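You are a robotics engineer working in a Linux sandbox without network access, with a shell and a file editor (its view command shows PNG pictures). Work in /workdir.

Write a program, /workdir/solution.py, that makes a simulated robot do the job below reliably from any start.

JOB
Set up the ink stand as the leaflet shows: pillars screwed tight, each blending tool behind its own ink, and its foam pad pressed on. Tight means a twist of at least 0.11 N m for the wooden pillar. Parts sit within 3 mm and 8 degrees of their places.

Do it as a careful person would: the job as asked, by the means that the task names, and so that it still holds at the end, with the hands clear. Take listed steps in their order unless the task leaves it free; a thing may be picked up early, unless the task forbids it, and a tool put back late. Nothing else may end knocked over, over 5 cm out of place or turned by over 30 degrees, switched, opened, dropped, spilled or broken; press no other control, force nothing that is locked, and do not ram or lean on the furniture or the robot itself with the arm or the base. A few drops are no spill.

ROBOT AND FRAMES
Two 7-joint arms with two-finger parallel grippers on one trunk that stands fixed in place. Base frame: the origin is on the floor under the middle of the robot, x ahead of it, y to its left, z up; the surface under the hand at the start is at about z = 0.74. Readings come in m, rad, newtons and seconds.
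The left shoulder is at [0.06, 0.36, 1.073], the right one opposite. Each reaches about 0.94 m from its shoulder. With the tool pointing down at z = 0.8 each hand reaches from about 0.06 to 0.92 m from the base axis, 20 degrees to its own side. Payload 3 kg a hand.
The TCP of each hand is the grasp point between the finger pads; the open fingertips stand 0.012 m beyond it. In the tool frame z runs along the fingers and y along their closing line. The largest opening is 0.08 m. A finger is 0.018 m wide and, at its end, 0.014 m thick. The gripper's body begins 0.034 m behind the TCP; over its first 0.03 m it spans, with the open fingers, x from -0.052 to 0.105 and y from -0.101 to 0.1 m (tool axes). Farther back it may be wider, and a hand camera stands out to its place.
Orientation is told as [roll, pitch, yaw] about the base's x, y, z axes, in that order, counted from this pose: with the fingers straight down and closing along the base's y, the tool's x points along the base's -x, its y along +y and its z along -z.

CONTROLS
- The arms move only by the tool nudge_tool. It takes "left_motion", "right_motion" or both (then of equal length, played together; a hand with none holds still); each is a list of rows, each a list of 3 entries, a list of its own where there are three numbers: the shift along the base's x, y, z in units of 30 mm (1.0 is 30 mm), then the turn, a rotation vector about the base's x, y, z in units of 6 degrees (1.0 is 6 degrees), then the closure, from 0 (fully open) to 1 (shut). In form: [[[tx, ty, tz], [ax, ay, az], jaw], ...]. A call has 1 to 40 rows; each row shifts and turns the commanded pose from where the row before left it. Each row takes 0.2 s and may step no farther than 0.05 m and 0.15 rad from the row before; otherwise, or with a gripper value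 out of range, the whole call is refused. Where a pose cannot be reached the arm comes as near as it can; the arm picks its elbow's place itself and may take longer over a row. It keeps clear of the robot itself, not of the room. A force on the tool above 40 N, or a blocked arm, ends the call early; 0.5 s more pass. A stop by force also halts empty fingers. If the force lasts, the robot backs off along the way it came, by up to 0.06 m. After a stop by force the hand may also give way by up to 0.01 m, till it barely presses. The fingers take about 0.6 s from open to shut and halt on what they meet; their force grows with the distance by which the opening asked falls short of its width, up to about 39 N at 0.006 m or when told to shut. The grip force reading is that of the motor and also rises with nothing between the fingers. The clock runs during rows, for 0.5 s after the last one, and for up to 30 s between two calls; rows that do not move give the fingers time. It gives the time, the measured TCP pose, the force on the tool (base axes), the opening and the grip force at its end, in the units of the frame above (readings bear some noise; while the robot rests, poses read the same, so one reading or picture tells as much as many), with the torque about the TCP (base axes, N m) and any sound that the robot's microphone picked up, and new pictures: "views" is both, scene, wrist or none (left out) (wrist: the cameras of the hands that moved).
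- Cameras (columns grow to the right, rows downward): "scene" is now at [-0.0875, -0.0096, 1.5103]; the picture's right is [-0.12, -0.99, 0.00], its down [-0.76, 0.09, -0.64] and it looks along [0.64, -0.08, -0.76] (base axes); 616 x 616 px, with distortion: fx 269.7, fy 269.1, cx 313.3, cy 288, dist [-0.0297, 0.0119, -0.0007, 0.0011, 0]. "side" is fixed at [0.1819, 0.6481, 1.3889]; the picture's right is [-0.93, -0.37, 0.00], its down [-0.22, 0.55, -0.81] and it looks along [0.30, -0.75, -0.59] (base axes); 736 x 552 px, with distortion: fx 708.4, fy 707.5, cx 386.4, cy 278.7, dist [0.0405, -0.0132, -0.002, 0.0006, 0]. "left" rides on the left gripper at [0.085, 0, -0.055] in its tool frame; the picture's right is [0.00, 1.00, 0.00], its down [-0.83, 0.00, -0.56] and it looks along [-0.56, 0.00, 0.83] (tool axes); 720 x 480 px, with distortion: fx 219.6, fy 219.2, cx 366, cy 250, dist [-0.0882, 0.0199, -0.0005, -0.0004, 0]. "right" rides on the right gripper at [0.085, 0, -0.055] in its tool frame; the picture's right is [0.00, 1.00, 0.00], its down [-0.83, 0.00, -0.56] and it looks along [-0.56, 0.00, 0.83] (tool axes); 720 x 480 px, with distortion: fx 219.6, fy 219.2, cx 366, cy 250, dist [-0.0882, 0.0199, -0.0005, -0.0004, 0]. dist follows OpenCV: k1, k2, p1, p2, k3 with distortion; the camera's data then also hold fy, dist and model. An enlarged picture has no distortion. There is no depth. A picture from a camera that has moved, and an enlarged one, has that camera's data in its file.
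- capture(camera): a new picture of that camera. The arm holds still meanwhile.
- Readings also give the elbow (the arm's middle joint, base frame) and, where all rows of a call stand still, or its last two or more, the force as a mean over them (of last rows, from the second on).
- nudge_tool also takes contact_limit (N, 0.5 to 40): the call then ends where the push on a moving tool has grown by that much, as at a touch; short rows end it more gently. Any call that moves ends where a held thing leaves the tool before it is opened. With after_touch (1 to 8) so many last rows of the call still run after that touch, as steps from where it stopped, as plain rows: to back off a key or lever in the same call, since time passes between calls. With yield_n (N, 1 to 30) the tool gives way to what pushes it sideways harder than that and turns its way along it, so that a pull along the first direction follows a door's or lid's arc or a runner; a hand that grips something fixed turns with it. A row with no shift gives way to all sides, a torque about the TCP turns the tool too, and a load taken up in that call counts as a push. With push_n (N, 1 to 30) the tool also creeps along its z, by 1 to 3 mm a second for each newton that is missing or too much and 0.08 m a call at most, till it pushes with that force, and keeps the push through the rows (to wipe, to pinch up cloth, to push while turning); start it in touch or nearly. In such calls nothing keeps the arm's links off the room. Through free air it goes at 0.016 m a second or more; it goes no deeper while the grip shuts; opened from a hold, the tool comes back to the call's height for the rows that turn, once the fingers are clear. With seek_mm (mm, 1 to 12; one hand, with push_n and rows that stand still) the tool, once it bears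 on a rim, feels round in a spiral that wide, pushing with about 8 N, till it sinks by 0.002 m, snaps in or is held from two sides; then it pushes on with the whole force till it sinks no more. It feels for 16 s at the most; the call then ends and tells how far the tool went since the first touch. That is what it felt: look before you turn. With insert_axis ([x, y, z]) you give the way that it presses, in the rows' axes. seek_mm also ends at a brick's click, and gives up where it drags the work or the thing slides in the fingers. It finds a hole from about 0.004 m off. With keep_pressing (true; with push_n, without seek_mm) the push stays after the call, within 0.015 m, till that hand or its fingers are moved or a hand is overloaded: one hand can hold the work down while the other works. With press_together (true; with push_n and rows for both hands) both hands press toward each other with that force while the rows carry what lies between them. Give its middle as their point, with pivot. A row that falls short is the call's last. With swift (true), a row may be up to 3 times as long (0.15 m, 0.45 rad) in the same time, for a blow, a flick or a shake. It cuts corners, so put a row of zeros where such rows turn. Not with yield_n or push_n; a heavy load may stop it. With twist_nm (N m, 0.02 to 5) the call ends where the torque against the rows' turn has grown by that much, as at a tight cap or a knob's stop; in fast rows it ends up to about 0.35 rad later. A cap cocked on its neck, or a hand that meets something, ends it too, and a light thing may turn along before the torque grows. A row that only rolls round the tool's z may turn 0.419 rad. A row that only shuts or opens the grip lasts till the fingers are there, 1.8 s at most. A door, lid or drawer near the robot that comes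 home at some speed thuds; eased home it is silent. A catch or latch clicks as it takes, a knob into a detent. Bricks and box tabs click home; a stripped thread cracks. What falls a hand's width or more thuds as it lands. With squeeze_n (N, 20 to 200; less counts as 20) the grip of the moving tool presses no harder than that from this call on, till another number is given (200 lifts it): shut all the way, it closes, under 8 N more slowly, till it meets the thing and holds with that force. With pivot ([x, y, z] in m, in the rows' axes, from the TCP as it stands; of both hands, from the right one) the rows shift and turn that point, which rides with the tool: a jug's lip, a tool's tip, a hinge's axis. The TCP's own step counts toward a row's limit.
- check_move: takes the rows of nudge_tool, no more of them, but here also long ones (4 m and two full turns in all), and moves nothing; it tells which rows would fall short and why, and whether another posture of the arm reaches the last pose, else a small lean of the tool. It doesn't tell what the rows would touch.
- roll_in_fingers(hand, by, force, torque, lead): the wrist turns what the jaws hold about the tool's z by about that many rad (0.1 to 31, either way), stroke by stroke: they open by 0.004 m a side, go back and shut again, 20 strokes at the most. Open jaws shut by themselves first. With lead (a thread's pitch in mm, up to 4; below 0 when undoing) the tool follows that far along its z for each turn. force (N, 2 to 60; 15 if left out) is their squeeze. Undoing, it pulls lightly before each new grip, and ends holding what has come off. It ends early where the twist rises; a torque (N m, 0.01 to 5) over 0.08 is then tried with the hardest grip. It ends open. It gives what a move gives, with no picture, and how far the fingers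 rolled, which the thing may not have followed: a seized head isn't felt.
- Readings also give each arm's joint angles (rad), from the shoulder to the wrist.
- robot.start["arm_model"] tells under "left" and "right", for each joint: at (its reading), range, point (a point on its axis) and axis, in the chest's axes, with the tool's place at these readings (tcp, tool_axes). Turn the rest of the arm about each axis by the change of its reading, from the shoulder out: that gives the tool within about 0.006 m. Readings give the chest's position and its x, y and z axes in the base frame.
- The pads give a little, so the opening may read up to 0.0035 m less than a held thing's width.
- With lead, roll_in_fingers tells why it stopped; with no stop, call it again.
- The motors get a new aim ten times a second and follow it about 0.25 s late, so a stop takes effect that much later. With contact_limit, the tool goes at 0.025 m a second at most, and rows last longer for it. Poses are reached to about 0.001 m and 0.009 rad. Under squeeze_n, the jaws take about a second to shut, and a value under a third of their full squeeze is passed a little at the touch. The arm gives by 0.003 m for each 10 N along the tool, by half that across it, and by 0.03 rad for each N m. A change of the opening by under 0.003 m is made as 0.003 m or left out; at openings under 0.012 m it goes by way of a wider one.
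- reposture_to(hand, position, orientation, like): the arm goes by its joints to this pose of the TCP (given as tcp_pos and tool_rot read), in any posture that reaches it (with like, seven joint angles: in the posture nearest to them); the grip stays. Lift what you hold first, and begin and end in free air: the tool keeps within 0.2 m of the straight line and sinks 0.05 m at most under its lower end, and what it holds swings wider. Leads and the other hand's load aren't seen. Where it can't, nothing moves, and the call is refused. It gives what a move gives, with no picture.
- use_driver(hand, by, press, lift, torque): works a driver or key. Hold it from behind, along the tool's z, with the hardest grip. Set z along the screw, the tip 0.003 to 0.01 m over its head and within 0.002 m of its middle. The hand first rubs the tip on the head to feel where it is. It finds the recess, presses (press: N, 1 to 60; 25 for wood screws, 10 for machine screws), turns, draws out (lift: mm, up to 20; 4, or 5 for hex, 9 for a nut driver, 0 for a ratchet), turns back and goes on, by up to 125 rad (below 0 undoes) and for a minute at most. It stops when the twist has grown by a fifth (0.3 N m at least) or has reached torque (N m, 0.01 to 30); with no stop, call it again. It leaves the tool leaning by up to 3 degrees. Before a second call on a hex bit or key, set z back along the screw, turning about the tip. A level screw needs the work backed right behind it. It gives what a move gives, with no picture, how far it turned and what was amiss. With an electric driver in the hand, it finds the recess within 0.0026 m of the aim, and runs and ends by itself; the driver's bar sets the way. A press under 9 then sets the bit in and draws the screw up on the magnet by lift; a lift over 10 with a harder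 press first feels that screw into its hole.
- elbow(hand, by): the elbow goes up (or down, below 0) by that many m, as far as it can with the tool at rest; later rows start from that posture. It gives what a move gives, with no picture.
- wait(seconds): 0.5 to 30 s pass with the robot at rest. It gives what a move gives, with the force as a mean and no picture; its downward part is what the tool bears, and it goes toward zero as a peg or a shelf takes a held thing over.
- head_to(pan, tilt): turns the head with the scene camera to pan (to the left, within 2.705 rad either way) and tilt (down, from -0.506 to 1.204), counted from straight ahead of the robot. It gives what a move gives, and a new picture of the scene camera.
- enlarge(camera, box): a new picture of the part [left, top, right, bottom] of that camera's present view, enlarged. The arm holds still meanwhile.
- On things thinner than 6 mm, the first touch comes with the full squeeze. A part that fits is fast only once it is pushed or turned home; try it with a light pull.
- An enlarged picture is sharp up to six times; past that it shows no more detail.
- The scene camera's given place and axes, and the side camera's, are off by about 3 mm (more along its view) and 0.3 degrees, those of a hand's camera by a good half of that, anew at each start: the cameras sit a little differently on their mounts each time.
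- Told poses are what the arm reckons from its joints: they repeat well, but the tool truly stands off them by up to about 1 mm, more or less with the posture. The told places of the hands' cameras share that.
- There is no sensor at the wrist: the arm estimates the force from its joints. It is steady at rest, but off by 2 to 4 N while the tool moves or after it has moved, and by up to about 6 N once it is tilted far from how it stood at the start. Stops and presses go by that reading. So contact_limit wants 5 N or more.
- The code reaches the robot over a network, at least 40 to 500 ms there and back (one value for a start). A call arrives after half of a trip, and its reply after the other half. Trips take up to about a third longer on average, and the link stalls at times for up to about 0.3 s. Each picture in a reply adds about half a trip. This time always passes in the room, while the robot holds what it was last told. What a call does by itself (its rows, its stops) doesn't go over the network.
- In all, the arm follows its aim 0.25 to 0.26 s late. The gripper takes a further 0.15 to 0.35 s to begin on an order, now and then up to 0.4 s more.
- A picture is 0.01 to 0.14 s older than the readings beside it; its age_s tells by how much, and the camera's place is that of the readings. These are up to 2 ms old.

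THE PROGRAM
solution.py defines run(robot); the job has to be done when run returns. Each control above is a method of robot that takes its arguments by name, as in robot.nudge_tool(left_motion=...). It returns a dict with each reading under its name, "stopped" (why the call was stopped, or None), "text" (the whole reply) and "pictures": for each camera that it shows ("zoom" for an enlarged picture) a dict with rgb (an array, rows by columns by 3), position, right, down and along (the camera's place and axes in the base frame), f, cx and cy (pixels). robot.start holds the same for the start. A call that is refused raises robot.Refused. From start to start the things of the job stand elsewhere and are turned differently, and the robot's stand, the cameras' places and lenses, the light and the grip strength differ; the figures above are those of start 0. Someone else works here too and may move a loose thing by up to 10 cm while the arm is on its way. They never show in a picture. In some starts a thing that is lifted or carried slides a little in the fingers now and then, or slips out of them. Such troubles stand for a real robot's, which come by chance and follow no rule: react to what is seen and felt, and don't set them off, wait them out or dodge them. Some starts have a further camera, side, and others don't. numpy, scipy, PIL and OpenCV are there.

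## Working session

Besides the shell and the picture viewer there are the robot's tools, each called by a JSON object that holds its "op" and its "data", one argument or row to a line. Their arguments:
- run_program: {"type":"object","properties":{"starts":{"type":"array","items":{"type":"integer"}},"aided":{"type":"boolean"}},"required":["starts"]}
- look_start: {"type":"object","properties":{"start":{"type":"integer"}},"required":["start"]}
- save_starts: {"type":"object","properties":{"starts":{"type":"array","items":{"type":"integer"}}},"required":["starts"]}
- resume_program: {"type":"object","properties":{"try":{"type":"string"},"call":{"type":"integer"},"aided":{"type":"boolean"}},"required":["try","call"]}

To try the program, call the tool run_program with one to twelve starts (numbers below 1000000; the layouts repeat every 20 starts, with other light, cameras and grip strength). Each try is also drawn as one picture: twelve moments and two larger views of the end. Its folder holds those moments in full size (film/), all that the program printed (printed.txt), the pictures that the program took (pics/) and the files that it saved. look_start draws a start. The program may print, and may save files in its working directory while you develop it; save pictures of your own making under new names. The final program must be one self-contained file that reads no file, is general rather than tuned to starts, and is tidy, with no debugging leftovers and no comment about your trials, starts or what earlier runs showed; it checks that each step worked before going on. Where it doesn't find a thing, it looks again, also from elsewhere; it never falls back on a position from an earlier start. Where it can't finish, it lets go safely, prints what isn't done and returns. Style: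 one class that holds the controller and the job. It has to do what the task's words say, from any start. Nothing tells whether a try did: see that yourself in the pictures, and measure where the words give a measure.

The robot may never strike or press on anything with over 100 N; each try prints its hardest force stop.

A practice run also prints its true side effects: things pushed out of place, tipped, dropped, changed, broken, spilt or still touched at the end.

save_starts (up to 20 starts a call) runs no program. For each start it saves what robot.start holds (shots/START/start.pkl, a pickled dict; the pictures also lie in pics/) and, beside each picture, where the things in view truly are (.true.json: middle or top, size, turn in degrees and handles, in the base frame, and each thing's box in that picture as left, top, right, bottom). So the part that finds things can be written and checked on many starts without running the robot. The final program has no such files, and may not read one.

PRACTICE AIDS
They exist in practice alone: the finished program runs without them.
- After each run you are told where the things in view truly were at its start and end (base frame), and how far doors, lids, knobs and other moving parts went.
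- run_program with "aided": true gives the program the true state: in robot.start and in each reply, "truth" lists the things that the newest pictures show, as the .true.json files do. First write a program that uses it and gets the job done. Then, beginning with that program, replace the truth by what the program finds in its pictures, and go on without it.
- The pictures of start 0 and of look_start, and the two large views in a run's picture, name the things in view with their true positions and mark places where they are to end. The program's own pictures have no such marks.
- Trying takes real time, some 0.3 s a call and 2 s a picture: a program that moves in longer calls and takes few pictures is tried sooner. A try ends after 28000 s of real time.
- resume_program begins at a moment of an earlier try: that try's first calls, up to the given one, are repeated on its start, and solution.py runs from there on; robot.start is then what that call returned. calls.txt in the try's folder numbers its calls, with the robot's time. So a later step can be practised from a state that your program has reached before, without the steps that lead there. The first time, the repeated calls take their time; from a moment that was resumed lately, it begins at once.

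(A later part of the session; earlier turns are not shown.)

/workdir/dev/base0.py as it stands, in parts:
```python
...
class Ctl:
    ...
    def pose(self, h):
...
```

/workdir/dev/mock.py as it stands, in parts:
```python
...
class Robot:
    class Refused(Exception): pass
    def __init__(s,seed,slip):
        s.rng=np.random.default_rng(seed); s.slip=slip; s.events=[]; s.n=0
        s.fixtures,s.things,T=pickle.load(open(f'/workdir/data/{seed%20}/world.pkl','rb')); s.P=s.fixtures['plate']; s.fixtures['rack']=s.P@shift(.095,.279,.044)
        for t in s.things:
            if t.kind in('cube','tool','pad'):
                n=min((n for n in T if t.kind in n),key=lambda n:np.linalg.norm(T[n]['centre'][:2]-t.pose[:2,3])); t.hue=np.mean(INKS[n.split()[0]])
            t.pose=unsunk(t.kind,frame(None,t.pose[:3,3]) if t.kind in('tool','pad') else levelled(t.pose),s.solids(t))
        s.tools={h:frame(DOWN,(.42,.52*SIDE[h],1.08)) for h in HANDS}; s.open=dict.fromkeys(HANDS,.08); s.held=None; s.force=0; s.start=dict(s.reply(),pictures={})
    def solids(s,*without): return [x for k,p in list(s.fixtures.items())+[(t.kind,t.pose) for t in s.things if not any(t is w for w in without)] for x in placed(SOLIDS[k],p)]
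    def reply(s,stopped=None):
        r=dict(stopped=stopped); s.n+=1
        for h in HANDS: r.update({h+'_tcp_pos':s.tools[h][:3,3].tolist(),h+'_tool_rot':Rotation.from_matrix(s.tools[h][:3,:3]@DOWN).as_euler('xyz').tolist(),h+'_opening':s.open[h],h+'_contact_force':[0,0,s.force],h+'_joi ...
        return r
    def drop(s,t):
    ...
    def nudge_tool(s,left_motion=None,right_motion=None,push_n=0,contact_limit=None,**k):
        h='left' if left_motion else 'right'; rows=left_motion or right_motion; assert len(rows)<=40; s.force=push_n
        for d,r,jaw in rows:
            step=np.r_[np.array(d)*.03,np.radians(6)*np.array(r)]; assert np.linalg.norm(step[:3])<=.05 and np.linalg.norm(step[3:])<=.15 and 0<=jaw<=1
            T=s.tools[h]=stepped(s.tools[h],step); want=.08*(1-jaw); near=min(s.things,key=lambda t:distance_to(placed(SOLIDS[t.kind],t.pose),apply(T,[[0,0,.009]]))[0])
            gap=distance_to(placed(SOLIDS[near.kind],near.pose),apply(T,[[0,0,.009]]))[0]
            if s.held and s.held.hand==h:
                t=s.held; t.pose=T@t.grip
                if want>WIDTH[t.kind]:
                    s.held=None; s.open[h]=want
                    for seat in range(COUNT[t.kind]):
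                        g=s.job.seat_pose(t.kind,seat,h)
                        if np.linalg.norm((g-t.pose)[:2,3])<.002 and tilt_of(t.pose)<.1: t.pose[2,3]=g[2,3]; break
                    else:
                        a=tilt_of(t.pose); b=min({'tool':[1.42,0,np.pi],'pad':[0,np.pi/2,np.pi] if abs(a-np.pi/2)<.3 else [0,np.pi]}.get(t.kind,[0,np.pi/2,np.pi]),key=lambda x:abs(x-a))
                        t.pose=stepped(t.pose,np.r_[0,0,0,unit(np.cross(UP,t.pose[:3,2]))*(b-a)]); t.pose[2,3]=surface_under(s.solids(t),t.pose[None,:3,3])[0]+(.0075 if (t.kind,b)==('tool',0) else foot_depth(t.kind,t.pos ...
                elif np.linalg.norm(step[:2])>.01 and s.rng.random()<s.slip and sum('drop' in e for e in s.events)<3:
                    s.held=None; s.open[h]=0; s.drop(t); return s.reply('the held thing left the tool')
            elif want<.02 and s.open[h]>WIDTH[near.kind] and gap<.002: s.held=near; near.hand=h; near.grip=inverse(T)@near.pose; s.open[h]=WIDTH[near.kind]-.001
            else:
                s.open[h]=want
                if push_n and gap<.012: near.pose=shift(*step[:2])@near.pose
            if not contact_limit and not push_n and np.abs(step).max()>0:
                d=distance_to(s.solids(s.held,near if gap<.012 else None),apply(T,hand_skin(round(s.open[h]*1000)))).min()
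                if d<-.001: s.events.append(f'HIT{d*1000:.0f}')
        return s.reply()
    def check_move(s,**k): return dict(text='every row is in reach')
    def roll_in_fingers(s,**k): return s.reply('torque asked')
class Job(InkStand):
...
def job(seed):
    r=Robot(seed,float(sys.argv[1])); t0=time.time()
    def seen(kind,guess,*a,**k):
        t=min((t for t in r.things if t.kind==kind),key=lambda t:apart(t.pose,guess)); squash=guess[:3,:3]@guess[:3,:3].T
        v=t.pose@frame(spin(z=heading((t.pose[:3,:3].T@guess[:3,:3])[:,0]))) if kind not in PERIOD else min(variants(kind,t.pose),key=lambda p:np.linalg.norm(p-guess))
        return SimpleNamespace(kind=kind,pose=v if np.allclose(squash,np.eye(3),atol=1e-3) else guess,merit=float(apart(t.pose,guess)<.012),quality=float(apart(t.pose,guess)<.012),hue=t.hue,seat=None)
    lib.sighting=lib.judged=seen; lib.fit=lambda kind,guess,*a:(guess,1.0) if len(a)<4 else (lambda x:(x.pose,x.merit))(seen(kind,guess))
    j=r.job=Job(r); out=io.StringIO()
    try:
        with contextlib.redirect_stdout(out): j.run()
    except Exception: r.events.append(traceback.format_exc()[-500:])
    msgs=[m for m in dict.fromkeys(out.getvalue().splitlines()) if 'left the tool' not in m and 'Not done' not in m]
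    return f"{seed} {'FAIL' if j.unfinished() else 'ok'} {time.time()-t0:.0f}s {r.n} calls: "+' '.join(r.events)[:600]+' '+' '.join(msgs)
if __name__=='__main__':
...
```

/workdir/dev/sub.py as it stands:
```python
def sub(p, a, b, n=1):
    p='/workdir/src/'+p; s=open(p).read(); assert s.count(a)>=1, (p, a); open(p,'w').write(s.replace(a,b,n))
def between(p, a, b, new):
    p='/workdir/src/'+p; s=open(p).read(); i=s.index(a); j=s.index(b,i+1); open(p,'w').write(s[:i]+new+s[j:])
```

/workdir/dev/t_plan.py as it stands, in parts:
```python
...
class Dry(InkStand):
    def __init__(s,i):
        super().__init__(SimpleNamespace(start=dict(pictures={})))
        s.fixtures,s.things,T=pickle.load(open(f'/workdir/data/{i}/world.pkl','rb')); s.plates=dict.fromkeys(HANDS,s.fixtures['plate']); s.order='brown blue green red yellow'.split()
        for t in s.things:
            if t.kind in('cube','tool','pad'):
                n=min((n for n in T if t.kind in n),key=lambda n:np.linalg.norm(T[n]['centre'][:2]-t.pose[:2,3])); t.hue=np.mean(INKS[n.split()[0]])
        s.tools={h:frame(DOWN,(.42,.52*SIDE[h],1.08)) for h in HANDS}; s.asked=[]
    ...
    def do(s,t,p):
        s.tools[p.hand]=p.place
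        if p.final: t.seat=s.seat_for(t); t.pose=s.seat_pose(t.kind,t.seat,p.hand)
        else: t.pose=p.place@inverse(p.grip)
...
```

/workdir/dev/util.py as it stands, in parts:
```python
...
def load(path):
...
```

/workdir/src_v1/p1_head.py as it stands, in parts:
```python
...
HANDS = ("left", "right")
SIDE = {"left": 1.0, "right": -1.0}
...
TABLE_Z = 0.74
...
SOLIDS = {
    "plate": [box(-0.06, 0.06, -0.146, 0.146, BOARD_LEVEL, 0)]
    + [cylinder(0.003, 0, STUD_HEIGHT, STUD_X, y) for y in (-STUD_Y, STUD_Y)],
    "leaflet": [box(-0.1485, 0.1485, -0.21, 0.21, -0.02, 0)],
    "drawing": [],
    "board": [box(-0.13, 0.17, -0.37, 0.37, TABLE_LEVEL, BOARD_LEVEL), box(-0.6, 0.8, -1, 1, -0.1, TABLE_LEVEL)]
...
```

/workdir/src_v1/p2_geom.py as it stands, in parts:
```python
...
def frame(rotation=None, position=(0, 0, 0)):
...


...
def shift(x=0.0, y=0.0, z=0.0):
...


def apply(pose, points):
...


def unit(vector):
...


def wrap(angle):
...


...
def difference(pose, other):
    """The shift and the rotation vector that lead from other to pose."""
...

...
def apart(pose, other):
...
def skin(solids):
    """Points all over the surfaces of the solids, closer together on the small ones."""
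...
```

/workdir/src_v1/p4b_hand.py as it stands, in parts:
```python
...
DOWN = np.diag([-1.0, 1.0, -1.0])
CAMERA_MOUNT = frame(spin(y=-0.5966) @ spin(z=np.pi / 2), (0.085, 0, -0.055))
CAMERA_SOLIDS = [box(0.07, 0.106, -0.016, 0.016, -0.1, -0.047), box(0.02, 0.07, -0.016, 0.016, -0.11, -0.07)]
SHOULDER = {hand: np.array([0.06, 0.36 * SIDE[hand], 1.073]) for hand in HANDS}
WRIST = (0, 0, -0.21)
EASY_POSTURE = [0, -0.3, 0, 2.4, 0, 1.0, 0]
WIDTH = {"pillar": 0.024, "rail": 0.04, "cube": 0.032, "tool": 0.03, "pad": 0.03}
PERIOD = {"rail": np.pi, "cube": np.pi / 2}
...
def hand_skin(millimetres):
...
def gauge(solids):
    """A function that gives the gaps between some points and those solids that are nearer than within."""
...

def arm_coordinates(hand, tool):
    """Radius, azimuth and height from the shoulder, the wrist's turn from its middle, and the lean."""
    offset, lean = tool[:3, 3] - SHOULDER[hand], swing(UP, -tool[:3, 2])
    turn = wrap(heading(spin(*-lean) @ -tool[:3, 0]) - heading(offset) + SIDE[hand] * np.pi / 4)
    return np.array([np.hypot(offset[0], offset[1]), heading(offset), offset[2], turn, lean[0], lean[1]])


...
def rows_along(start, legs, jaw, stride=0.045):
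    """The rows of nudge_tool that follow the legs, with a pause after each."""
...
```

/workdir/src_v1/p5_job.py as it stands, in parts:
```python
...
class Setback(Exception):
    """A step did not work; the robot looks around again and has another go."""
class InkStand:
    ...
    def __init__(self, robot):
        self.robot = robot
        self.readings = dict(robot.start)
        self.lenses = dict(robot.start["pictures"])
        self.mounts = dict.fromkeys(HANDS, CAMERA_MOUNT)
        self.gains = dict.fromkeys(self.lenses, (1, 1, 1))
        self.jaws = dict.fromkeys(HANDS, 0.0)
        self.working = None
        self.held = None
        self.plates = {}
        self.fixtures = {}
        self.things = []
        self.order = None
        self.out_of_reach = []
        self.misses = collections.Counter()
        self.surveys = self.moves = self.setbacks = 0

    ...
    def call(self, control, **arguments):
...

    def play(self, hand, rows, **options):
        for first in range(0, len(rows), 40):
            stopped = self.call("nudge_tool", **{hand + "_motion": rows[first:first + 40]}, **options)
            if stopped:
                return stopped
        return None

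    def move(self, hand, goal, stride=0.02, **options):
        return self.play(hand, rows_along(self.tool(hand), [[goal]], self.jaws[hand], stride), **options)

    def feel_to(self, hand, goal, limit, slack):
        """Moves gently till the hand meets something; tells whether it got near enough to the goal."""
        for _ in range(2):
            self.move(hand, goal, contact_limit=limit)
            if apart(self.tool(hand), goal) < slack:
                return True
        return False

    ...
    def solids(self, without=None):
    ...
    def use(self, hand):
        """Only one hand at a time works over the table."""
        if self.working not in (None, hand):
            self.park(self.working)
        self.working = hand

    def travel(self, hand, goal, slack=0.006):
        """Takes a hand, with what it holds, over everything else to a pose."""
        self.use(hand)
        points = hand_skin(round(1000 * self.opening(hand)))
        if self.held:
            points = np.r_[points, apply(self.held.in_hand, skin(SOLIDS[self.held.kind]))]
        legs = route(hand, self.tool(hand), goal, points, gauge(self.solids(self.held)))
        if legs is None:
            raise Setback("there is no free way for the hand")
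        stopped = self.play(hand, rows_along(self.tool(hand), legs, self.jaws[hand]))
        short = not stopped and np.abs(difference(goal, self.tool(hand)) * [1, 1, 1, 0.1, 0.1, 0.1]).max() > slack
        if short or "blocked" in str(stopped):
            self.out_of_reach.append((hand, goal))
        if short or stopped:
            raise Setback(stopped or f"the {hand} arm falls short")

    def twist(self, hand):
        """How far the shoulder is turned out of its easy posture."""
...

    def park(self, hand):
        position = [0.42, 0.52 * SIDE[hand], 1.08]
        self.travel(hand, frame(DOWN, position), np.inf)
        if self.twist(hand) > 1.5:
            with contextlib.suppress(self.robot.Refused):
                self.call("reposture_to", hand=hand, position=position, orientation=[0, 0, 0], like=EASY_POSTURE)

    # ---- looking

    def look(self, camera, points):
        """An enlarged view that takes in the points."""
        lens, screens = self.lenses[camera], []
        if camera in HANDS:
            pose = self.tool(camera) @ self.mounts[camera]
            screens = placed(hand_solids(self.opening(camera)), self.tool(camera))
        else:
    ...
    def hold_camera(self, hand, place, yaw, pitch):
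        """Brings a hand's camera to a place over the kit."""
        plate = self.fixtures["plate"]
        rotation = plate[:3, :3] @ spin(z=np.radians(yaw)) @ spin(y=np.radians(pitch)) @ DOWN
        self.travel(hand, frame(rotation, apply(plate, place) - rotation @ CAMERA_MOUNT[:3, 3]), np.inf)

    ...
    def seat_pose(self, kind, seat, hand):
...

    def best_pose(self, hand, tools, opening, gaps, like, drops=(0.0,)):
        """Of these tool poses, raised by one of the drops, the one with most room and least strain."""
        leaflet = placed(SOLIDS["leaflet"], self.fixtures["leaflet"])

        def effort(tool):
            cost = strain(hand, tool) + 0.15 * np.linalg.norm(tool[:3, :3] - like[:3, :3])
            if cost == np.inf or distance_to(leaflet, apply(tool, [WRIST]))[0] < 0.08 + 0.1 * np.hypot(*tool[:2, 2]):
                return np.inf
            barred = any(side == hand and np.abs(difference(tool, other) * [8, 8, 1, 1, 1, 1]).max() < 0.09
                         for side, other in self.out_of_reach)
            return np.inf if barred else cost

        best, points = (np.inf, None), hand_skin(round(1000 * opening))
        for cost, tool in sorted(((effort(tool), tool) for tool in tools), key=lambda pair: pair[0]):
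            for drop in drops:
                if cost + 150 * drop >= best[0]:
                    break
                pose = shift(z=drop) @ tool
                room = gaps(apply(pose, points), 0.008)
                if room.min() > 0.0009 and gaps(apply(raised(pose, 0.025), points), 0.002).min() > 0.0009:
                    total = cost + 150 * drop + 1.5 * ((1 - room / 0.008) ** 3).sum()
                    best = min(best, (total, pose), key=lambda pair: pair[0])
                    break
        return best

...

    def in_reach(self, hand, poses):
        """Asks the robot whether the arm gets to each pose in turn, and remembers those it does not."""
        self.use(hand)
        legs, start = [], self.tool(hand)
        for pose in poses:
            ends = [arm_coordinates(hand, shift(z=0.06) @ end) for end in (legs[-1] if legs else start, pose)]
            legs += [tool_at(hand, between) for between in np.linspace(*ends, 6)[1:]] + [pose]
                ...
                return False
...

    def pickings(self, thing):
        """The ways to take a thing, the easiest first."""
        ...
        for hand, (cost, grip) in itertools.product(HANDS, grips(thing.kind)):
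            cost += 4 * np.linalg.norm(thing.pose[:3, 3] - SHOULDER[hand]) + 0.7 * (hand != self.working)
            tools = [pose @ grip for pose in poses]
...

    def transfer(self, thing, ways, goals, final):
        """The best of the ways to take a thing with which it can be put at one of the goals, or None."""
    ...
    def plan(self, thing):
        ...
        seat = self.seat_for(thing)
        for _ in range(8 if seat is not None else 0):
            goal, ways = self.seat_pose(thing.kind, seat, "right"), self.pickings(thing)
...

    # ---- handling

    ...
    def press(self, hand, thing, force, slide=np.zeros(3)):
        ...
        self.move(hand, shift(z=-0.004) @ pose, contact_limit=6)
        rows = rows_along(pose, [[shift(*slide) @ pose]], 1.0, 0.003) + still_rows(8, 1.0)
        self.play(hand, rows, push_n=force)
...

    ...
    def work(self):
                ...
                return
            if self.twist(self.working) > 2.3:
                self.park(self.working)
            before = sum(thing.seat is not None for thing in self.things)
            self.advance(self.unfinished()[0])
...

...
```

{"op": "run_program", "data": {
  "starts": [15],
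  "aided": true
}}

```text
start 15: the program ran to its end; ended at 67 s after 27 calls; force stops 0; side effects: none; picture: runs/018_start15/film.png
truly, at the start (base frame, m): five hole rail middle [0.555, 0.02, 0.764], turned -90.0 degrees; brown ink cube middle [0.462, -0.348, 0.76], turned 34.0 degrees; brown blending tool middle [0.49, 0.275, 0.793], turned -90.0 degrees; brown foam pad middle [0.405, 0.29, 0.755], turned -90.0 degrees; blue ink cube middle [0.3, -0.328, 0.76], turned -169.0 degrees; blue blending tool middle [0.55, 0.25, 0.793], turned -90.0 degrees; blue foam pad middle [0.344, 0.313, 0.755], turned -9.0 degrees; green ink cube middle [0.498, -0.182, 0.76], turned -22.0 degrees; green blending tool middle [0.55, 0.3, 0.793], turned -90.0 degrees; green foam pad middle [0.405, 0.35, 0.755], turned -90.0 degrees; red ink cube middle [0.315, -0.102, 0.76], turned -131.0 degrees; red blending tool middle [0.49, 0.325, 0.793], turned -90.0 degrees; red foam pad middle [0.335, 0.26, 0.755], turned -90.0 degrees; yellow ink cube middle [0.41, -0.33, 0.76], turned 94.0 degrees; yellow blending tool middle [0.55, 0.35, 0.793], turned -90.0 degrees; yellow foam pad middle [0.424, 0.211, 0.755], turned 127.0 degrees
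truly, at the end (base frame, m): five hole rail middle [0.555, 0.02, 0.764], turned -90.0 degrees; brown ink cube middle [0.462, -0.348, 0.76], turned 34.0 degrees; brown blending tool middle [0.49, 0.275, 0.793], turned -90.0 degrees; brown foam pad middle [0.405, 0.29, 0.755], turned -90.0 degrees; blue ink cube middle [0.3, -0.328, 0.76], turned -169.0 degrees; blue blending tool middle [0.55, 0.25, 0.793], turned -90.0 degrees; blue foam pad middle [0.344, 0.313, 0.755], turned -9.0 degrees; green ink cube middle [0.443, -0.202, 0.76], turned -21.0 degrees; green blending tool middle [0.55, 0.3, 0.793], turned -90.0 degrees; green foam pad middle [0.405, 0.35, 0.755], turned -90.0 degrees; red ink cube middle [0.315, -0.102, 0.76], turned -131.0 degrees; red blending tool middle [0.49, 0.325, 0.793], turned -90.0 degrees; red foam pad middle [0.335, 0.26, 0.755], turned -90.0 degrees; yellow ink cube middle [0.41, -0.33, 0.76], turned 94.0 degrees; yellow blending tool middle [0.55, 0.35, 0.793], turned -90.0 degrees; yellow foam pad middle [0.424, 0.211, 0.755], turned 127.0 degrees
-0.2, -2.1, 1.7, -1.7]
   down None q [ 0.74  0.34 -0.12  2.61 -1.93  1.21 -0.18] dq [-0.17 -0.01  0.17  0.01 -0.03  0.05 -0.02] err [0.4, -0.3, 0.3, 0.6, 0.1, 3.9]
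r [0.54, -0.35, 0.95] [0, -14, 39] None 3.7s real 2.8 dq [ 0.12 -0.   -0.12  0.   -0.01 -0.    0.01] err [-0.4, -0.7, -0.3, 2.5, -0.1, -3.2]
   down None q [-0.22  0.27  0.27  2.55  0.51  0.16 -1.14] dq [ 0.22 -0.01 -0.19 -0.02  0.18  0.03 -0.13] err [-0.1, 0.6, 0.6, -0.2, 0.3, 0.3]
r [0.45, 0.15, 0.95] [0, 0, 120] None 2.9s real 2.1 dq [-0.04 -0.    0.04  0.   -0.02 -0.    0.01] err [1.0, -1.0, 0.5, 2.7, -0.7, -0.4]
   down None q [ 0.92  0.54 -0.    1.86 -0.    0.75 -1.18] dq [-0.04  0.    0.05 -0.   -0.03  0.    0.02] err [-1.3, 1.3, -0.5, -1.0, 1.7, -0.4]
r [0.388, -0.117, 0.95] [0, -11, 0] None 3.5s real 2.7 dq [-0.03 -0.    0.03  0.    0.02 -0.   -0.01] err [-0.2, 0.4, 0.2, 2.9, -0.0, -0.4]
   down None q [ 0.83  0.17 -0.27  2.74 -0.65  0.09  1.21] dq [-0.35 -0.    0.32 -0.03 -0.2   0.05  0.15] err [0.2, 0.2, 0.3, -6.9, -0.0, 0.7]
r [0.45, -0.3, 0.86] [0, 0, -90] None 2.0s real 1.5 dq [ 0.03  0.   -0.03 -0.    0.01  0.01 -0.  ] err [0.4, 0.3, 0.1, 2.0, 4.0, -3.2]
r [0.45, -0.25, 0.83] [0, 0, 180] None 6.9s real 5.7 dq [-0.07 -0.    0.07 -0.   -0.02  0.    0.02] err [0.2, -0.3, 0.4, 0.0, 3.0, -0.4]
r [0.42, -0.1, 0.81] [0, 0, 0] None 5.5s real 5.4 dq [ 0.03 -0.   -0.02 -0.    0.02  0.   -0.01] err [0.1, -0.1, 0.5, 0.0, 0.0, -4.0]
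r [0.45, -0.1, 0.95] [0, 0, 0] None 1.3s real 1.6 dq [ 0.04 -0.   -0.04  0.   -0.   -0.    0.  ] err [0.2, 0.1, 0.5, -0.0, -2.0, -2.0]
r [0.305, -0.41, 0.92] [0, -22, 165] None 5.7s real 5.0 dq [ 0.04  0.   -0.04 -0.   -0.02 -0.    0.01] err [0.2, -0.3, 0.2, 4.1, 1.0, -1.3]
   down None q [-0.21 -0.06 -0.    2.93  0.03  0.65 -3.12] dq [ 0.06 -0.   -0.06  0.   -0.01 -0.    0.01] err [-0.6, 0.7, 0.1, -3.7, -3.1, -2.7]
r [0.388, 0.01, 0.92] [0, -11, 0] None 6.4s real 4.9 dq [ 0.03  0.   -0.03 -0.    0.01  0.   -0.01] err [0.7, -0.6, 0.4, -0.0, 2.0, 4.0]
   down None q [ 1.03  0.32 -0.19  2.48 -0.36  0.24  1.2 ] dq [-0.11 -0.    0.1  -0.01 -0.09  0.02  0.07] err [-0.5, 0.2, -0.8, -2.0, 2.0, -3.4]
r [0.42, -0.52, 1.08] [0, 0, 0] None 2.9s real 2.1 dq [ 0.01  0.   -0.01 -0.   -0.    0.   -0.  ] err [-0.2, 0.0, 0.4, 2.0, 2.0, 3.0]
REFUSED [0.31, -0.33, 0.92] [0, -17, -70] [ 1.22  0.61 -0.    1.69 -0.    0.55  0.  ] it found no way there; nothing moved
l [0.42, 0.52, 1.08] [0, 0, 0] None 1.5s real 1.0 dq [ 0.  0. -0.  0. -0. -0. -0.] err [0.3, 0.4, 0.0, -2.0, -3.0, -4.0]
```

```bash
cd /workdir
PYTHONPATH=dev python - <<'E'
from sub import *
sub('p4b_hand.py','''SHOULDER = {hand: np.array([0.06, 0.36 * SIDE[hand], 1.073]) for hand in HANDS}
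WRIST = (0, 0, -0.21)
EASY_POSTURE = [0, -0.3, 0, 2.4, 0, 1.0, 0]
''','')
s=open('src/p4b_hand.py').read(); i=s.index('def arm_coordinates')
s=s[:i]+'''def rows_between(start, goal, jaw, stride):
    """The rows of nudge_tool that lead straight from one pose to another."""
    step = difference(goal, start)
    count = int(max(np.linalg.norm(step[:3]) / stride, np.linalg.norm(step[3:]) / 0.145)) + 1
    return [[(step[:3] / count / 0.03).tolist(), (step[3:] / count / np.radians(6)).tolist(), jaw]] * count


def still_rows(count, jaw):
    return [[[0.0, 0.0, 0.0], [0.0, 0.0, 0.0], jaw]] * count


# ---------------------------------------------------------------- the arm

EASY_POSTURE = np.array([0, -0.3, 0, 2.4, 0, 1.0, 0])
ELBOW_UP = np.array([0, 0, 2e-5, 0, 1e-5, 0, 0])
COMFORT = np.array([0.4, 0.4, 0.4, 0.2, 1.2, 0.4, 1.5])
LEVERS = np.array([1, 1, 1, 0.3, 0.3, 0.3])
WRIST_ROOM, HAND_ROOM, LONGEST_SWING = 0.075, 0.025, 0.55


def arm_of(start, hand):
    """An arm's model in the base frame, with each joint as a screw."""
    model, chest = start["arm_model"][hand], frame(np.transpose(start["chest axes"]), start["chest position"])
    axes, points, screws = model["axis"] @ chest[:3, :3].T, apply(chest, model["point"]), np.zeros((7, 1, 4, 4))
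    screws[:, 0, :3, :3], screws[:, 0, :3, 3] = np.cross(np.eye(3), axes[:, None]), np.cross(points, axes)
    return SimpleNamespace(axes=axes, points=points, screws=screws, at=model["at"], limits=np.transpose(model["range"]),
                           tool=chest @ frame(np.transpose(model["tool_axes"]), model["tcp"]))


def forward(arm, postures):
    """For each posture: the tool's pose, three points inside the bulges of the wrist, and the Jacobian."""
    turns = (postures - arm.at).T[..., None, None]
    moves = np.eye(4) + np.sin(turns) * arm.screws + (1 - np.cos(turns)) * (arm.screws @ arm.screws)
    links = np.stack(list(itertools.accumulate(moves, np.matmul)), 1)
    axes, points = (np.einsum("njab,jb->nja", links[..., :3, :3], local) for local in (arm.axes, arm.points))
    tools, points = links[:, -1] @ arm.tool, points + links[..., :3, 3]
    wrists = [points[:, 5] + 0.085 * axes[:, 5], points[:, 5] - 0.085 * axes[:, 5], tools[:, :3] @ [0, 0, -0.23, 1]]
    jacobians = np.concatenate([np.cross(axes, tools[:, None, :3, 3] - points), axes], 2) * LEVERS
    return tools, np.stack(wrists, 1), jacobians


def follow(arm, postures, tools, rounds=4, pull=np.zeros(7)):
    """Where the postures lead as the tool goes to new poses, and how awkward that is; infinitely if out of reach."""
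    for _ in range(rounds):
        reached, _, jacobians = forward(arm, postures)
        turns = Rotation.from_matrix(tools[:, :3, :3] @ reached[:, :3, :3].swapaxes(1, 2)).as_rotvec()
        errors = np.c_[tools[:, :3, 3] - reached[:, :3, 3], turns] * LEVERS
        damping = np.diag(pull) + (1e-5 + 0.1 * (errors ** 2).sum(1))[:, None, None] * np.eye(7)
        slopes = jacobians @ errors[..., None] - (pull * postures)[..., None]
        steps = np.linalg.solve(jacobians @ jacobians.swapaxes(1, 2) + damping, slopes)[..., 0]
        postures = postures + steps / np.maximum(1, 2 * np.abs(steps).max(1, keepdims=True))
    margins = np.minimum(postures - arm.limits[0], arm.limits[1] - postures)
    agility = np.linalg.svd(jacobians, compute_uv=False)[:, -1]
    strain = 2 * (np.maximum(1 - margins / COMFORT, 0) ** 2).sum(1) + (0.03 / agility) ** 2
    return postures, np.where((margins / COMFORT).min(1) > 0.06, strain, np.inf) + np.where(
        np.abs(errors).max(1) < 0.001, 0, np.inf)


def easy_postures(arm, tools):
    """Joint angles for each of the tool poses, with the elbow up and the forearm little rolled."""
    offsets = tools[:, :2] @ [0, 0, -0.2, 1] - arm.points[0, :2]
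    azimuths = np.arctan2(offsets[:, 1], offsets[:, 0])
    yaws = np.arctan2(-tools[:, 1, 0] - tools[:, 0, 1], tools[:, 1, 1] - tools[:, 0, 0])
    postures, middle = np.tile(EASY_POSTURE, (len(tools), 1)), arm.limits[:, 6].mean()
    postures[:, 0] = arm.axes[0, 2] * azimuths
    postures[:, 6] = middle + wrap(arm.axes[0, 2] * (azimuths - yaws) - middle)
    return follow(arm, postures, tools, 12, ELBOW_UP)[0]


def lifted(tools, level):
    """The poses, with those that are lower raised to that level."""
    tools = np.array(tools)
    tools[:, 2, 3] = np.maximum(tools[:, 2, 3], level)
    return tools


def strains(arm, tools, gaps):
    """How awkward each pose and the way down to it are for the arm; infinitely where the wrist has no room."""
    postures, worst = easy_postures(arm, tools), np.zeros(len(tools))
    worst[[gaps(wrist, WRIST_ROOM).min() < WRIST_ROOM for wrist in forward(arm, postures)[1]]] = np.inf
    for level in TABLE_Z + np.array([0, 0.07, 0.12, 0.17, 0.22]):
        postures, strain = follow(arm, postures, lifted(tools, level))
        worst = np.maximum(worst, strain)
    return worst


def next_swing(arm, posture, ends, floor, points, gaps):
    """A move by the joints from above one tool pose towards another, as low as leaves the points on the hand room."""
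    postures = np.r_[[posture], easy_postures(arm, ends[1:])]
    for level in max(floor, ends[:, 2, 3].min()) + np.arange(0, 0.3, 0.025):
        tops = lifted(ends, level)
        postures, strain = follow(arm, postures, tops)
        count = int(max(apart(*tops) / 0.025, np.abs(postures[1] - postures[0]).max() / 0.08)) + 2
        way = np.linspace(*postures, count + 1)
        tools, wrists, _ = forward(arm, way)
        if strain[1] < np.inf and gaps(np.concatenate(wrists), WRIST_ROOM).min() >= WRIST_ROOM \\
                and all(gaps(apply(tool, points), HAND_ROOM).min() >= HAND_ROOM for tool in tools):
            length = sum(map(apart, tools, tools[1:]))
            stop = count // int(1 + length / LONGEST_SWING)
            return SimpleNamespace(level=level, start=tops[0], end=tools[stop], posture=way[stop])
    return None
'''
open('src/p4b_hand.py','w').write(s)
sub('p4b_hand.py','''    return postures, np.where((margins / COMFORT).min(1) > 0.06, strain, np.inf) + np.where(
        np.abs(errors).max(1) < 0.001, 0, np.inf)
''','''    strain[((margins / COMFORT).min(1) < 0.06) | (np.abs(errors).max(1) > 0.001)] = np.inf
    return postures, strain
''')
J='p5_job.py'
sub(J,'''        self.lenses = dict(robot.start["pictures"])
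''','''        self.arms = {hand: arm_of(robot.start, hand) for hand in HANDS}
        self.lenses = dict(robot.start["pictures"])
''')
between(J,'    def play(self','    def feel_to','''    def play(self, hand, rows, **options):
        return self.call("nudge_tool", **{hand + "_motion": rows}, **options)

    def move(self, hand, goal, stride=0.02, **options):
        rows = rows_between(self.tool(hand), goal, self.jaws[hand], stride)
        return self.play(hand, rows + still_rows(1, self.jaws[hand]), **options)

''')
between(J,'    def travel(self','    # ---- looking','''    def travel(self, hand, goal):
        """Takes a hand, with what it holds, up, over everything else and down to a pose."""
        self.use(hand)
        points, gaps = hand_skin(round(80 * (1 - self.jaws[hand]))), gauge(self.solids(self.held))
        if self.held:
            points = np.r_[hand_skin(40), apply(self.held.in_hand, skin(SOLIDS[self.held.kind]))]
        stopped, floor = None, TABLE_Z
        for _ in range(7):
            if np.linalg.norm(difference(goal, self.tool(hand)) * [1, 1, 0, 0.1, 0.1, 0.1]) < 0.014:
                stopped = self.move(hand, goal, 0.045)
                break
            swing = next_swing(self.arms[hand], self.readings[hand + "_joint angles"],
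                               np.array([self.tool(hand), goal]), floor, points, gaps)
            if swing is None:
                break
            try:
                stopped = self.move(hand, swing.start, 0.045) or self.call(
                    "reposture_to", hand=hand, position=swing.end[:3, 3].tolist(), like=swing.posture.tolist(),
                    orientation=Rotation.from_matrix(swing.end[:3, :3] @ DOWN).as_euler("xyz").tolist())
            except self.robot.Refused:
                floor = swing.level + 0.05
            if stopped:
                break
        short = not stopped and np.abs(difference(goal, self.tool(hand)) * [1, 1, 1, 0.1, 0.1, 0.1]).max() > 0.006
        if short or "blocked" in str(stopped):
            self.out_of_reach.append((hand, goal))
        if short or stopped:
            raise Setback(stopped or f"the {hand} arm finds no way there")

''')
sub(J,'''            self.park(self.working)
        self.working = hand
''','''            self.park(self.working)
        self.working = hand

    def park(self, hand):
        self.travel(hand, frame(DOWN, (0.39, 0.57 * SIDE[hand], 1.08)))
''')
sub(J,"rotation @ CAMERA_MOUNT[:3, 3]), np.inf)","rotation @ CAMERA_MOUNT[:3, 3]))")
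between(J,'    def best_pose(self','            for drop in drops:','''    def eligible(self, hand, tool):
        """Whether a pose points downward, keeps away from the other arm and has not been tried in vain."""
        return tool[2, 2] < -0.05 and abs(tool[2, 1]) < 0.6 and tool[1, 3] * SIDE[hand] > -0.33 and not any(
            side == hand and np.abs(difference(tool, other) * [8, 8, 1, 1, 1, 1]).max() < 0.2
            for side, other in self.out_of_reach)

    def best_pose(self, hand, tools, opening, gaps, like, drops=(0.0,)):
        """Of these tool poses, raised by one of the drops, the one with most room and least strain."""
        best, points = (np.inf, None), hand_skin(round(1000 * opening))
        tools = np.array([tool for tool in tools if self.eligible(hand, tool)])
        if not len(tools):
            return best
        costs = strains(self.arms[hand], tools, gaps) + 4 * np.abs(tools[:, 2, 1])
        costs += 0.15 * np.linalg.norm(tools[:, :3, :3] - like[:3, :3], axis=(1, 2))
        for cost, tool in sorted(zip(costs, tools), key=lambda pair: pair[0]):
''')
between(J,'    def in_reach(self','    def pickings','')
sub(J,"thing.pose[:3, 3] - SHOULDER[hand])","thing.pose[:3, 3] - self.arms[hand].points[0])")
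between(J,'        for _ in range(8 if seat','    # ---- handling','''        if seat is None:
            return None
        goal, ways = self.seat_pose(thing.kind, seat, "right"), self.pickings(thing)
        stopovers = self.stopovers(thing, (goal[:3, 3] + thing.pose[:3, 3]) / 2)
        return self.transfer(thing, ways, [goal], True) \\
            or next(filter(None, (self.transfer(thing, ways, goals, False) for goals in stopovers)), None)

''')
sub(J,"rows_along(pose, [[shift(*slide) @ pose]], 1.0, 0.003) + still_rows(8, 1.0)","rows_between(pose, shift(*slide) @ pose, 1.0, 0.003) + still_rows(8, 1.0)")
sub(J,'''            if self.twist(self.working) > 2.3:
                self.park(self.working)
''','')
E
grep -n "swing" src/*.py | grep -v "^src/p4b\|swing\.\|next_swing"
```

```text
src/p2_geom.py:38:def swing(start, end):
src/p2_geom.py:50:    return stepped(pose, np.r_[0, 0, 0, swing(pose[:3, 2], UP)]) if tilt_of(pose) < 0.07 else pose
src/p5_job.py:112:            if swing is None:
```

```bash
cd /workdir; sed -i 's/next_swing/next_sweep/g; s/LONGEST_SWING/LONGEST_SWEEP/g' src/p4b_hand.py src/p5_job.py; sed -i 's/swing = next/sweep = next/; s/if swing is None/if sweep is None/; s/swing\.\(start\|end\|posture\|level\)/sweep.\1/g' src/p5_job.py
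python - <<'E'
s=open('/workdir/dev/mock.py').read()
s=s.replace("s.force=0; s.start=dict(s.reply(),pictures={})","""s.force=0
        S=pickle.load(open('/workdir/shots/0/start.pkl','rb')); s.arms={h:arm_of(S,h) for h in HANDS}; s.q={h:easy_postures(s.arms[h],s.tools[h][None]) for h in HANDS}; s.sweeps=0; s.t=0
        s.start=dict(S,**s.reply()); s.start['pictures']={}""")
s=s.replace("h+'_joint angles':[0]*7","h+'_joint angles':s.q[h][0].tolist()")
s=s.replace("want=.08*(1-jaw); near","""want=.08*(1-jaw); s.t+=.2+.7/len(rows)
            s.q[h]=follow(s.arms[h],s.q[h],T[None])[0]; over=np.maximum(s.arms[h].limits[0]-s.q[h][0],s.q[h][0]-s.arms[h].limits[1])
            if over.max()>0: s.events.append(f'LIMIT{over.argmax()+1}:{over.max():.2f}')
            near""")
s=s.replace("    def check_move(s,**k): return dict(text='every row is in reach')\n","""    def reposture_to(s,hand,position,orientation,like):
        h=hand; way=np.linspace(s.q[h][0],like,25); tools=forward(s.arms[h],way)[0]; P=tools[:,:3,3]; u=unit(P[-1]-P[0]); s.sweeps+=1; s.t+=1+1.6*np.abs(way[-1]-way[0]).max()
        if np.linalg.norm(np.cross(P-P[0],u),axis=1).max()>.19 or P[:,2].min()<min(P[0,2],P[-1,2])-.045: s.events.append('refused'); raise s.Refused('no way')
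        s.q[h]=way[-1:]; s.tools[h]=frame(Rotation.from_euler('xyz',orientation).as_matrix()@DOWN,position); assert np.abs(s.tools[h]-tools[-1]).max()<.003
        if s.held:
            t=s.held; t.pose=s.tools[h]@t.grip
            if s.rng.random()<6*s.slip and sum('drop' in e for e in s.events)<3:
                t.pose=tools[s.rng.integers(25)]@t.grip; s.held=None; s.open[h]=0; s.drop(t); return s.reply('the held thing left the tool')
        return s.reply()
""")
s=s.replace("{r.n} calls: ","{r.n} calls {r.sweeps} sweeps {r.t:.0f}s: ")
open('/workdir/dev/mock.py','w').write(s)
s=open('/workdir/dev/t_plan.py').read()
s=s.replace("start=dict(pictures={})","start=dict(pickle.load(open('/workdir/shots/0/start.pkl','rb')),pictures={})").replace("        s.tools[p.hand]=p.place\n","        s.tools[p.hand]=p.place; s.working=p.hand\n")
open('/workdir/dev/t_plan.py','w').write(s)
E
export OMP_NUM_THREADS=1; time python dev/t_plan.py $(seq 0 19)
```

```text
0 [ 0.53 -0.08] 14s | r6s/42 r3 r3s r3 | r3 | r2 r4/21 r3 r3 r3 | l4 l3 l3 l3 l3 | l3 l5/20 l3 l3 l3
1 [ 0.53 -0.03] 14s | r5s/40 r3 r3s r3 | r3 | r3 r3 r3 r3 r5 | l4 l3 l3 l3 l3 | l3 l3 l3 l3 l3
2 [0.57 0.02] 11s | r4 r3 | r4 | r4 r3 r3 r3 r3 | l4 l3 l3 l3 l3 | l3 l3 l3 l3 l3
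3 [0.53 0.02] 12s | r3 r4s r3 | r4 | r3 r4 r3 r3 r3 | l4 l3 l3 l3 l3 | l4 l3 l3 l3 l3
4 [0.42 0.02] 14s | r4s r3 r5s r2 | r3 | r2 r3 r3 r3 r3 | l3 l2 l2 l2 l2 | l3 l4/20 l3 l3 l4/20
5 [ 0.58 -0.08] 12s | r4 r4s/20 r3 | r3 | r3 r3 r3 r4/32 r3 | l4 l3 l3 l3 l3 | l3 l3 l3 l3 l3
6 [ 0.47 -0.08] 13s | r4s/32 r3 r3s r3 | r3 | r2 r3 l3 r4 r3 | l4 l3 l3 l3 l2 | l3 l3 l5 l3 l3
7 [ 0.43 -0.08] 13s | r3 r3s r3 | r3 | r3 r3 r3 r3 r4 | l3 l2 l2 l3 l2 | l3 l5 l5 l4 l3
8 [ 0.42 -0.03] 14s | r4s r3 r3s r3 | r3 | r3/20 r3 r4s/40 r3 r3 r4 | l3 l2 l2 l3 l2 | l3 l3 l3 l4 l4
9 [0.52 0.02] 12s | r3 r3 | r3 | r3 r3 r3 r3 r3 | l4 l3 l3 l3 l3 | l3 l3 l3 l3 l3
10 [ 0.57 -0.03] 14s | r5s r3 r4s r3 | r4 | r2 r3 r3 r3 r4 | l4 l3 l3 l3 l3 | l3 l3 l3 l3 l3
11 [ 0.53 -0.03] 14s | r3 r5s r4s r3 | r3 | r3 r3 l3 r3 r3 | l3 l3 l3 l3 l3 | l3 l3 l3 l3 l2
12 [ 0.53 -0.08] 14s | r4s r3 r5s r3 | r3 | r3 r4 l4 r3 r3 | l3 l3 l3 l3 l3 | l3 l3 l3 l3 l3
13 [ 0.43 -0.03] 14s | l5s l3 r5s r3 | r3 | r3 r3/45 r3 r3 r3 | l3 l3 l2 l2 l2 | l3 l3 l3 l4/20 l4
14 [0.57 0.07] 10s | r4 r3 | r4 | r2 r3 l5/34 r4 r3 | l4 l3 l3 l3 l3 | l3 l3 l3 l2 l3
15 [0.42 0.02] 13s | r4s r3 r3s/23 r3 | r3 | r3 r2 r3 r3 r4 | l3 l2 l2 l2 l2 | l3 l3 r6/20 r4 r4
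16 [ 0.43 -0.08] 13s | r3 r4s r3 | r3 | r3 l4 l3 l4 l4 | l3 l2 l2 l3 l2 | l3 l3 l3 l3 l4
17 [ 0.58 -0.03] 14s | r5s r3 r4s r3 | r4 | l4 l4 r4 r3 r3 | l4 l3 l3 l3 l3 | l3 l3 l3 l3 l3
18 [ 0.42 -0.08] 13s | r4s r2 r4s r3 | r3 | r3 r3 r3/31 r4 r3 | l3 l2 l3 l3 l2 | l3 l3 l4 l3 l3
19 [ 0.43 -0.03] 13s | r3 r4s r3 | r3 | r3 r3 r3 r5/36 r3 | l3 l3 l2 l3 l2 | l4 l5/20 l5 l4 l4/20
real	2m14.002s
user	4m20.380s
sys	0m0.166s
```

```bash
cd /workdir; export OMP_NUM_THREADS=1; time timeout 570 python dev/mock.py 0 $(seq 0 19)
```

```text
0 ok 35s 370 calls 57 sweeps 546s: s s refused refused 
1 ok 34s 364 calls 53 sweeps 522s: s s 
2 ok 30s 336 calls 49 sweeps 484s:  
3 ok 33s 351 calls 52 sweeps 511s: s 
4 FAIL 25s 377 calls 126 sweeps 736s: s s refused refused refused refused refused refused refused s LIMIT7:0.01 LIMIT7:0.06 LIMIT7:0.06 LIMIT7:0.06 LIMIT7:0.06 LIMIT7:0.04 LIMIT7:0.01 s refused refused refused refused refused refused refused s LIMIT7:0.01 LIMIT7:0.01 LIMIT7:0.01 LIMIT7:0.01 LIMIT7:0.05 LIMIT7:0.08 LIMIT7:0.08 LIMIT7:0.08 LIMIT7:0.08 LIMIT7:0.04 LIMIT7:0.00 LIMIT7:0.01 LIMIT7:0.06 LIMIT7:0.06 LIMIT7:0.06 LIMIT7:0.06 LIMIT7:0.04 LIMIT7:0.01 s refused refused refused refused refused refused refused s LIMIT7:0.01 LIMIT7:0.01 LIMIT7:0.01 LIMIT7:0.01 LIMIT7:0.05 LIMIT7:0.08 LIMIT7:0.08 LIMIT7:0.08 LIMIT7:0.08 LIMIT7:0.0 Setback: the right arm finds no way there
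5 ok 31s 354 calls 53 sweeps 511s: s 
6 ok 37s 419 calls 75 sweeps 646s: s s refused refused refused refused refused refused s s refused refused refused Setback: the right arm finds no way there
7 ok 35s 358 calls 55 sweeps 513s: s 
8 ok 44s 533 calls 115 sweeps 846s: s refused refused refused refused refused refused refused s s refused refused refused refused refused refused refused s s refused refused refused refused refused refused s s refused refused refused s refused refused s Setback: the right arm finds no way there
9 ok 29s 335 calls 49 sweeps 473s:  
10 ok 32s 365 calls 54 sweeps 529s: s s 
11 ok 33s 379 calls 59 sweeps 539s: s s 
12 ok 44s 572 calls 132 sweeps 922s: s refused refused refused refused refused refused refused s s refused refused refused refused refused refused refused s s refused refused refused refused refused refused refused s s refused refused refused refused refused refused refused s s refused refused s refused refused Setback: the right arm finds no way there
13 ok 44s 510 calls 108 sweeps 831s: s s refused refused refused refused refused refused refused s s refused refused refused refused refused refused refused s s refused refused refused refused refused refused refused s s refused refused Setback: the right arm finds no way there
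14 ok 27s 354 calls 57 sweeps 495s:  
15 ok 33s 371 calls 57 sweeps 528s: s s refused 
16 ok 33s 366 calls 59 sweeps 521s: s 
17 ok 33s 382 calls 63 sweeps 565s: s s refused refused refused refused 
18 ok 36s 367 calls 56 sweeps 537s: s refused s refused 
19 ok 33s 355 calls 54 sweeps 507s: s 
real	5m47.371s
user	11m18.516s
sys	0m0.209s
```

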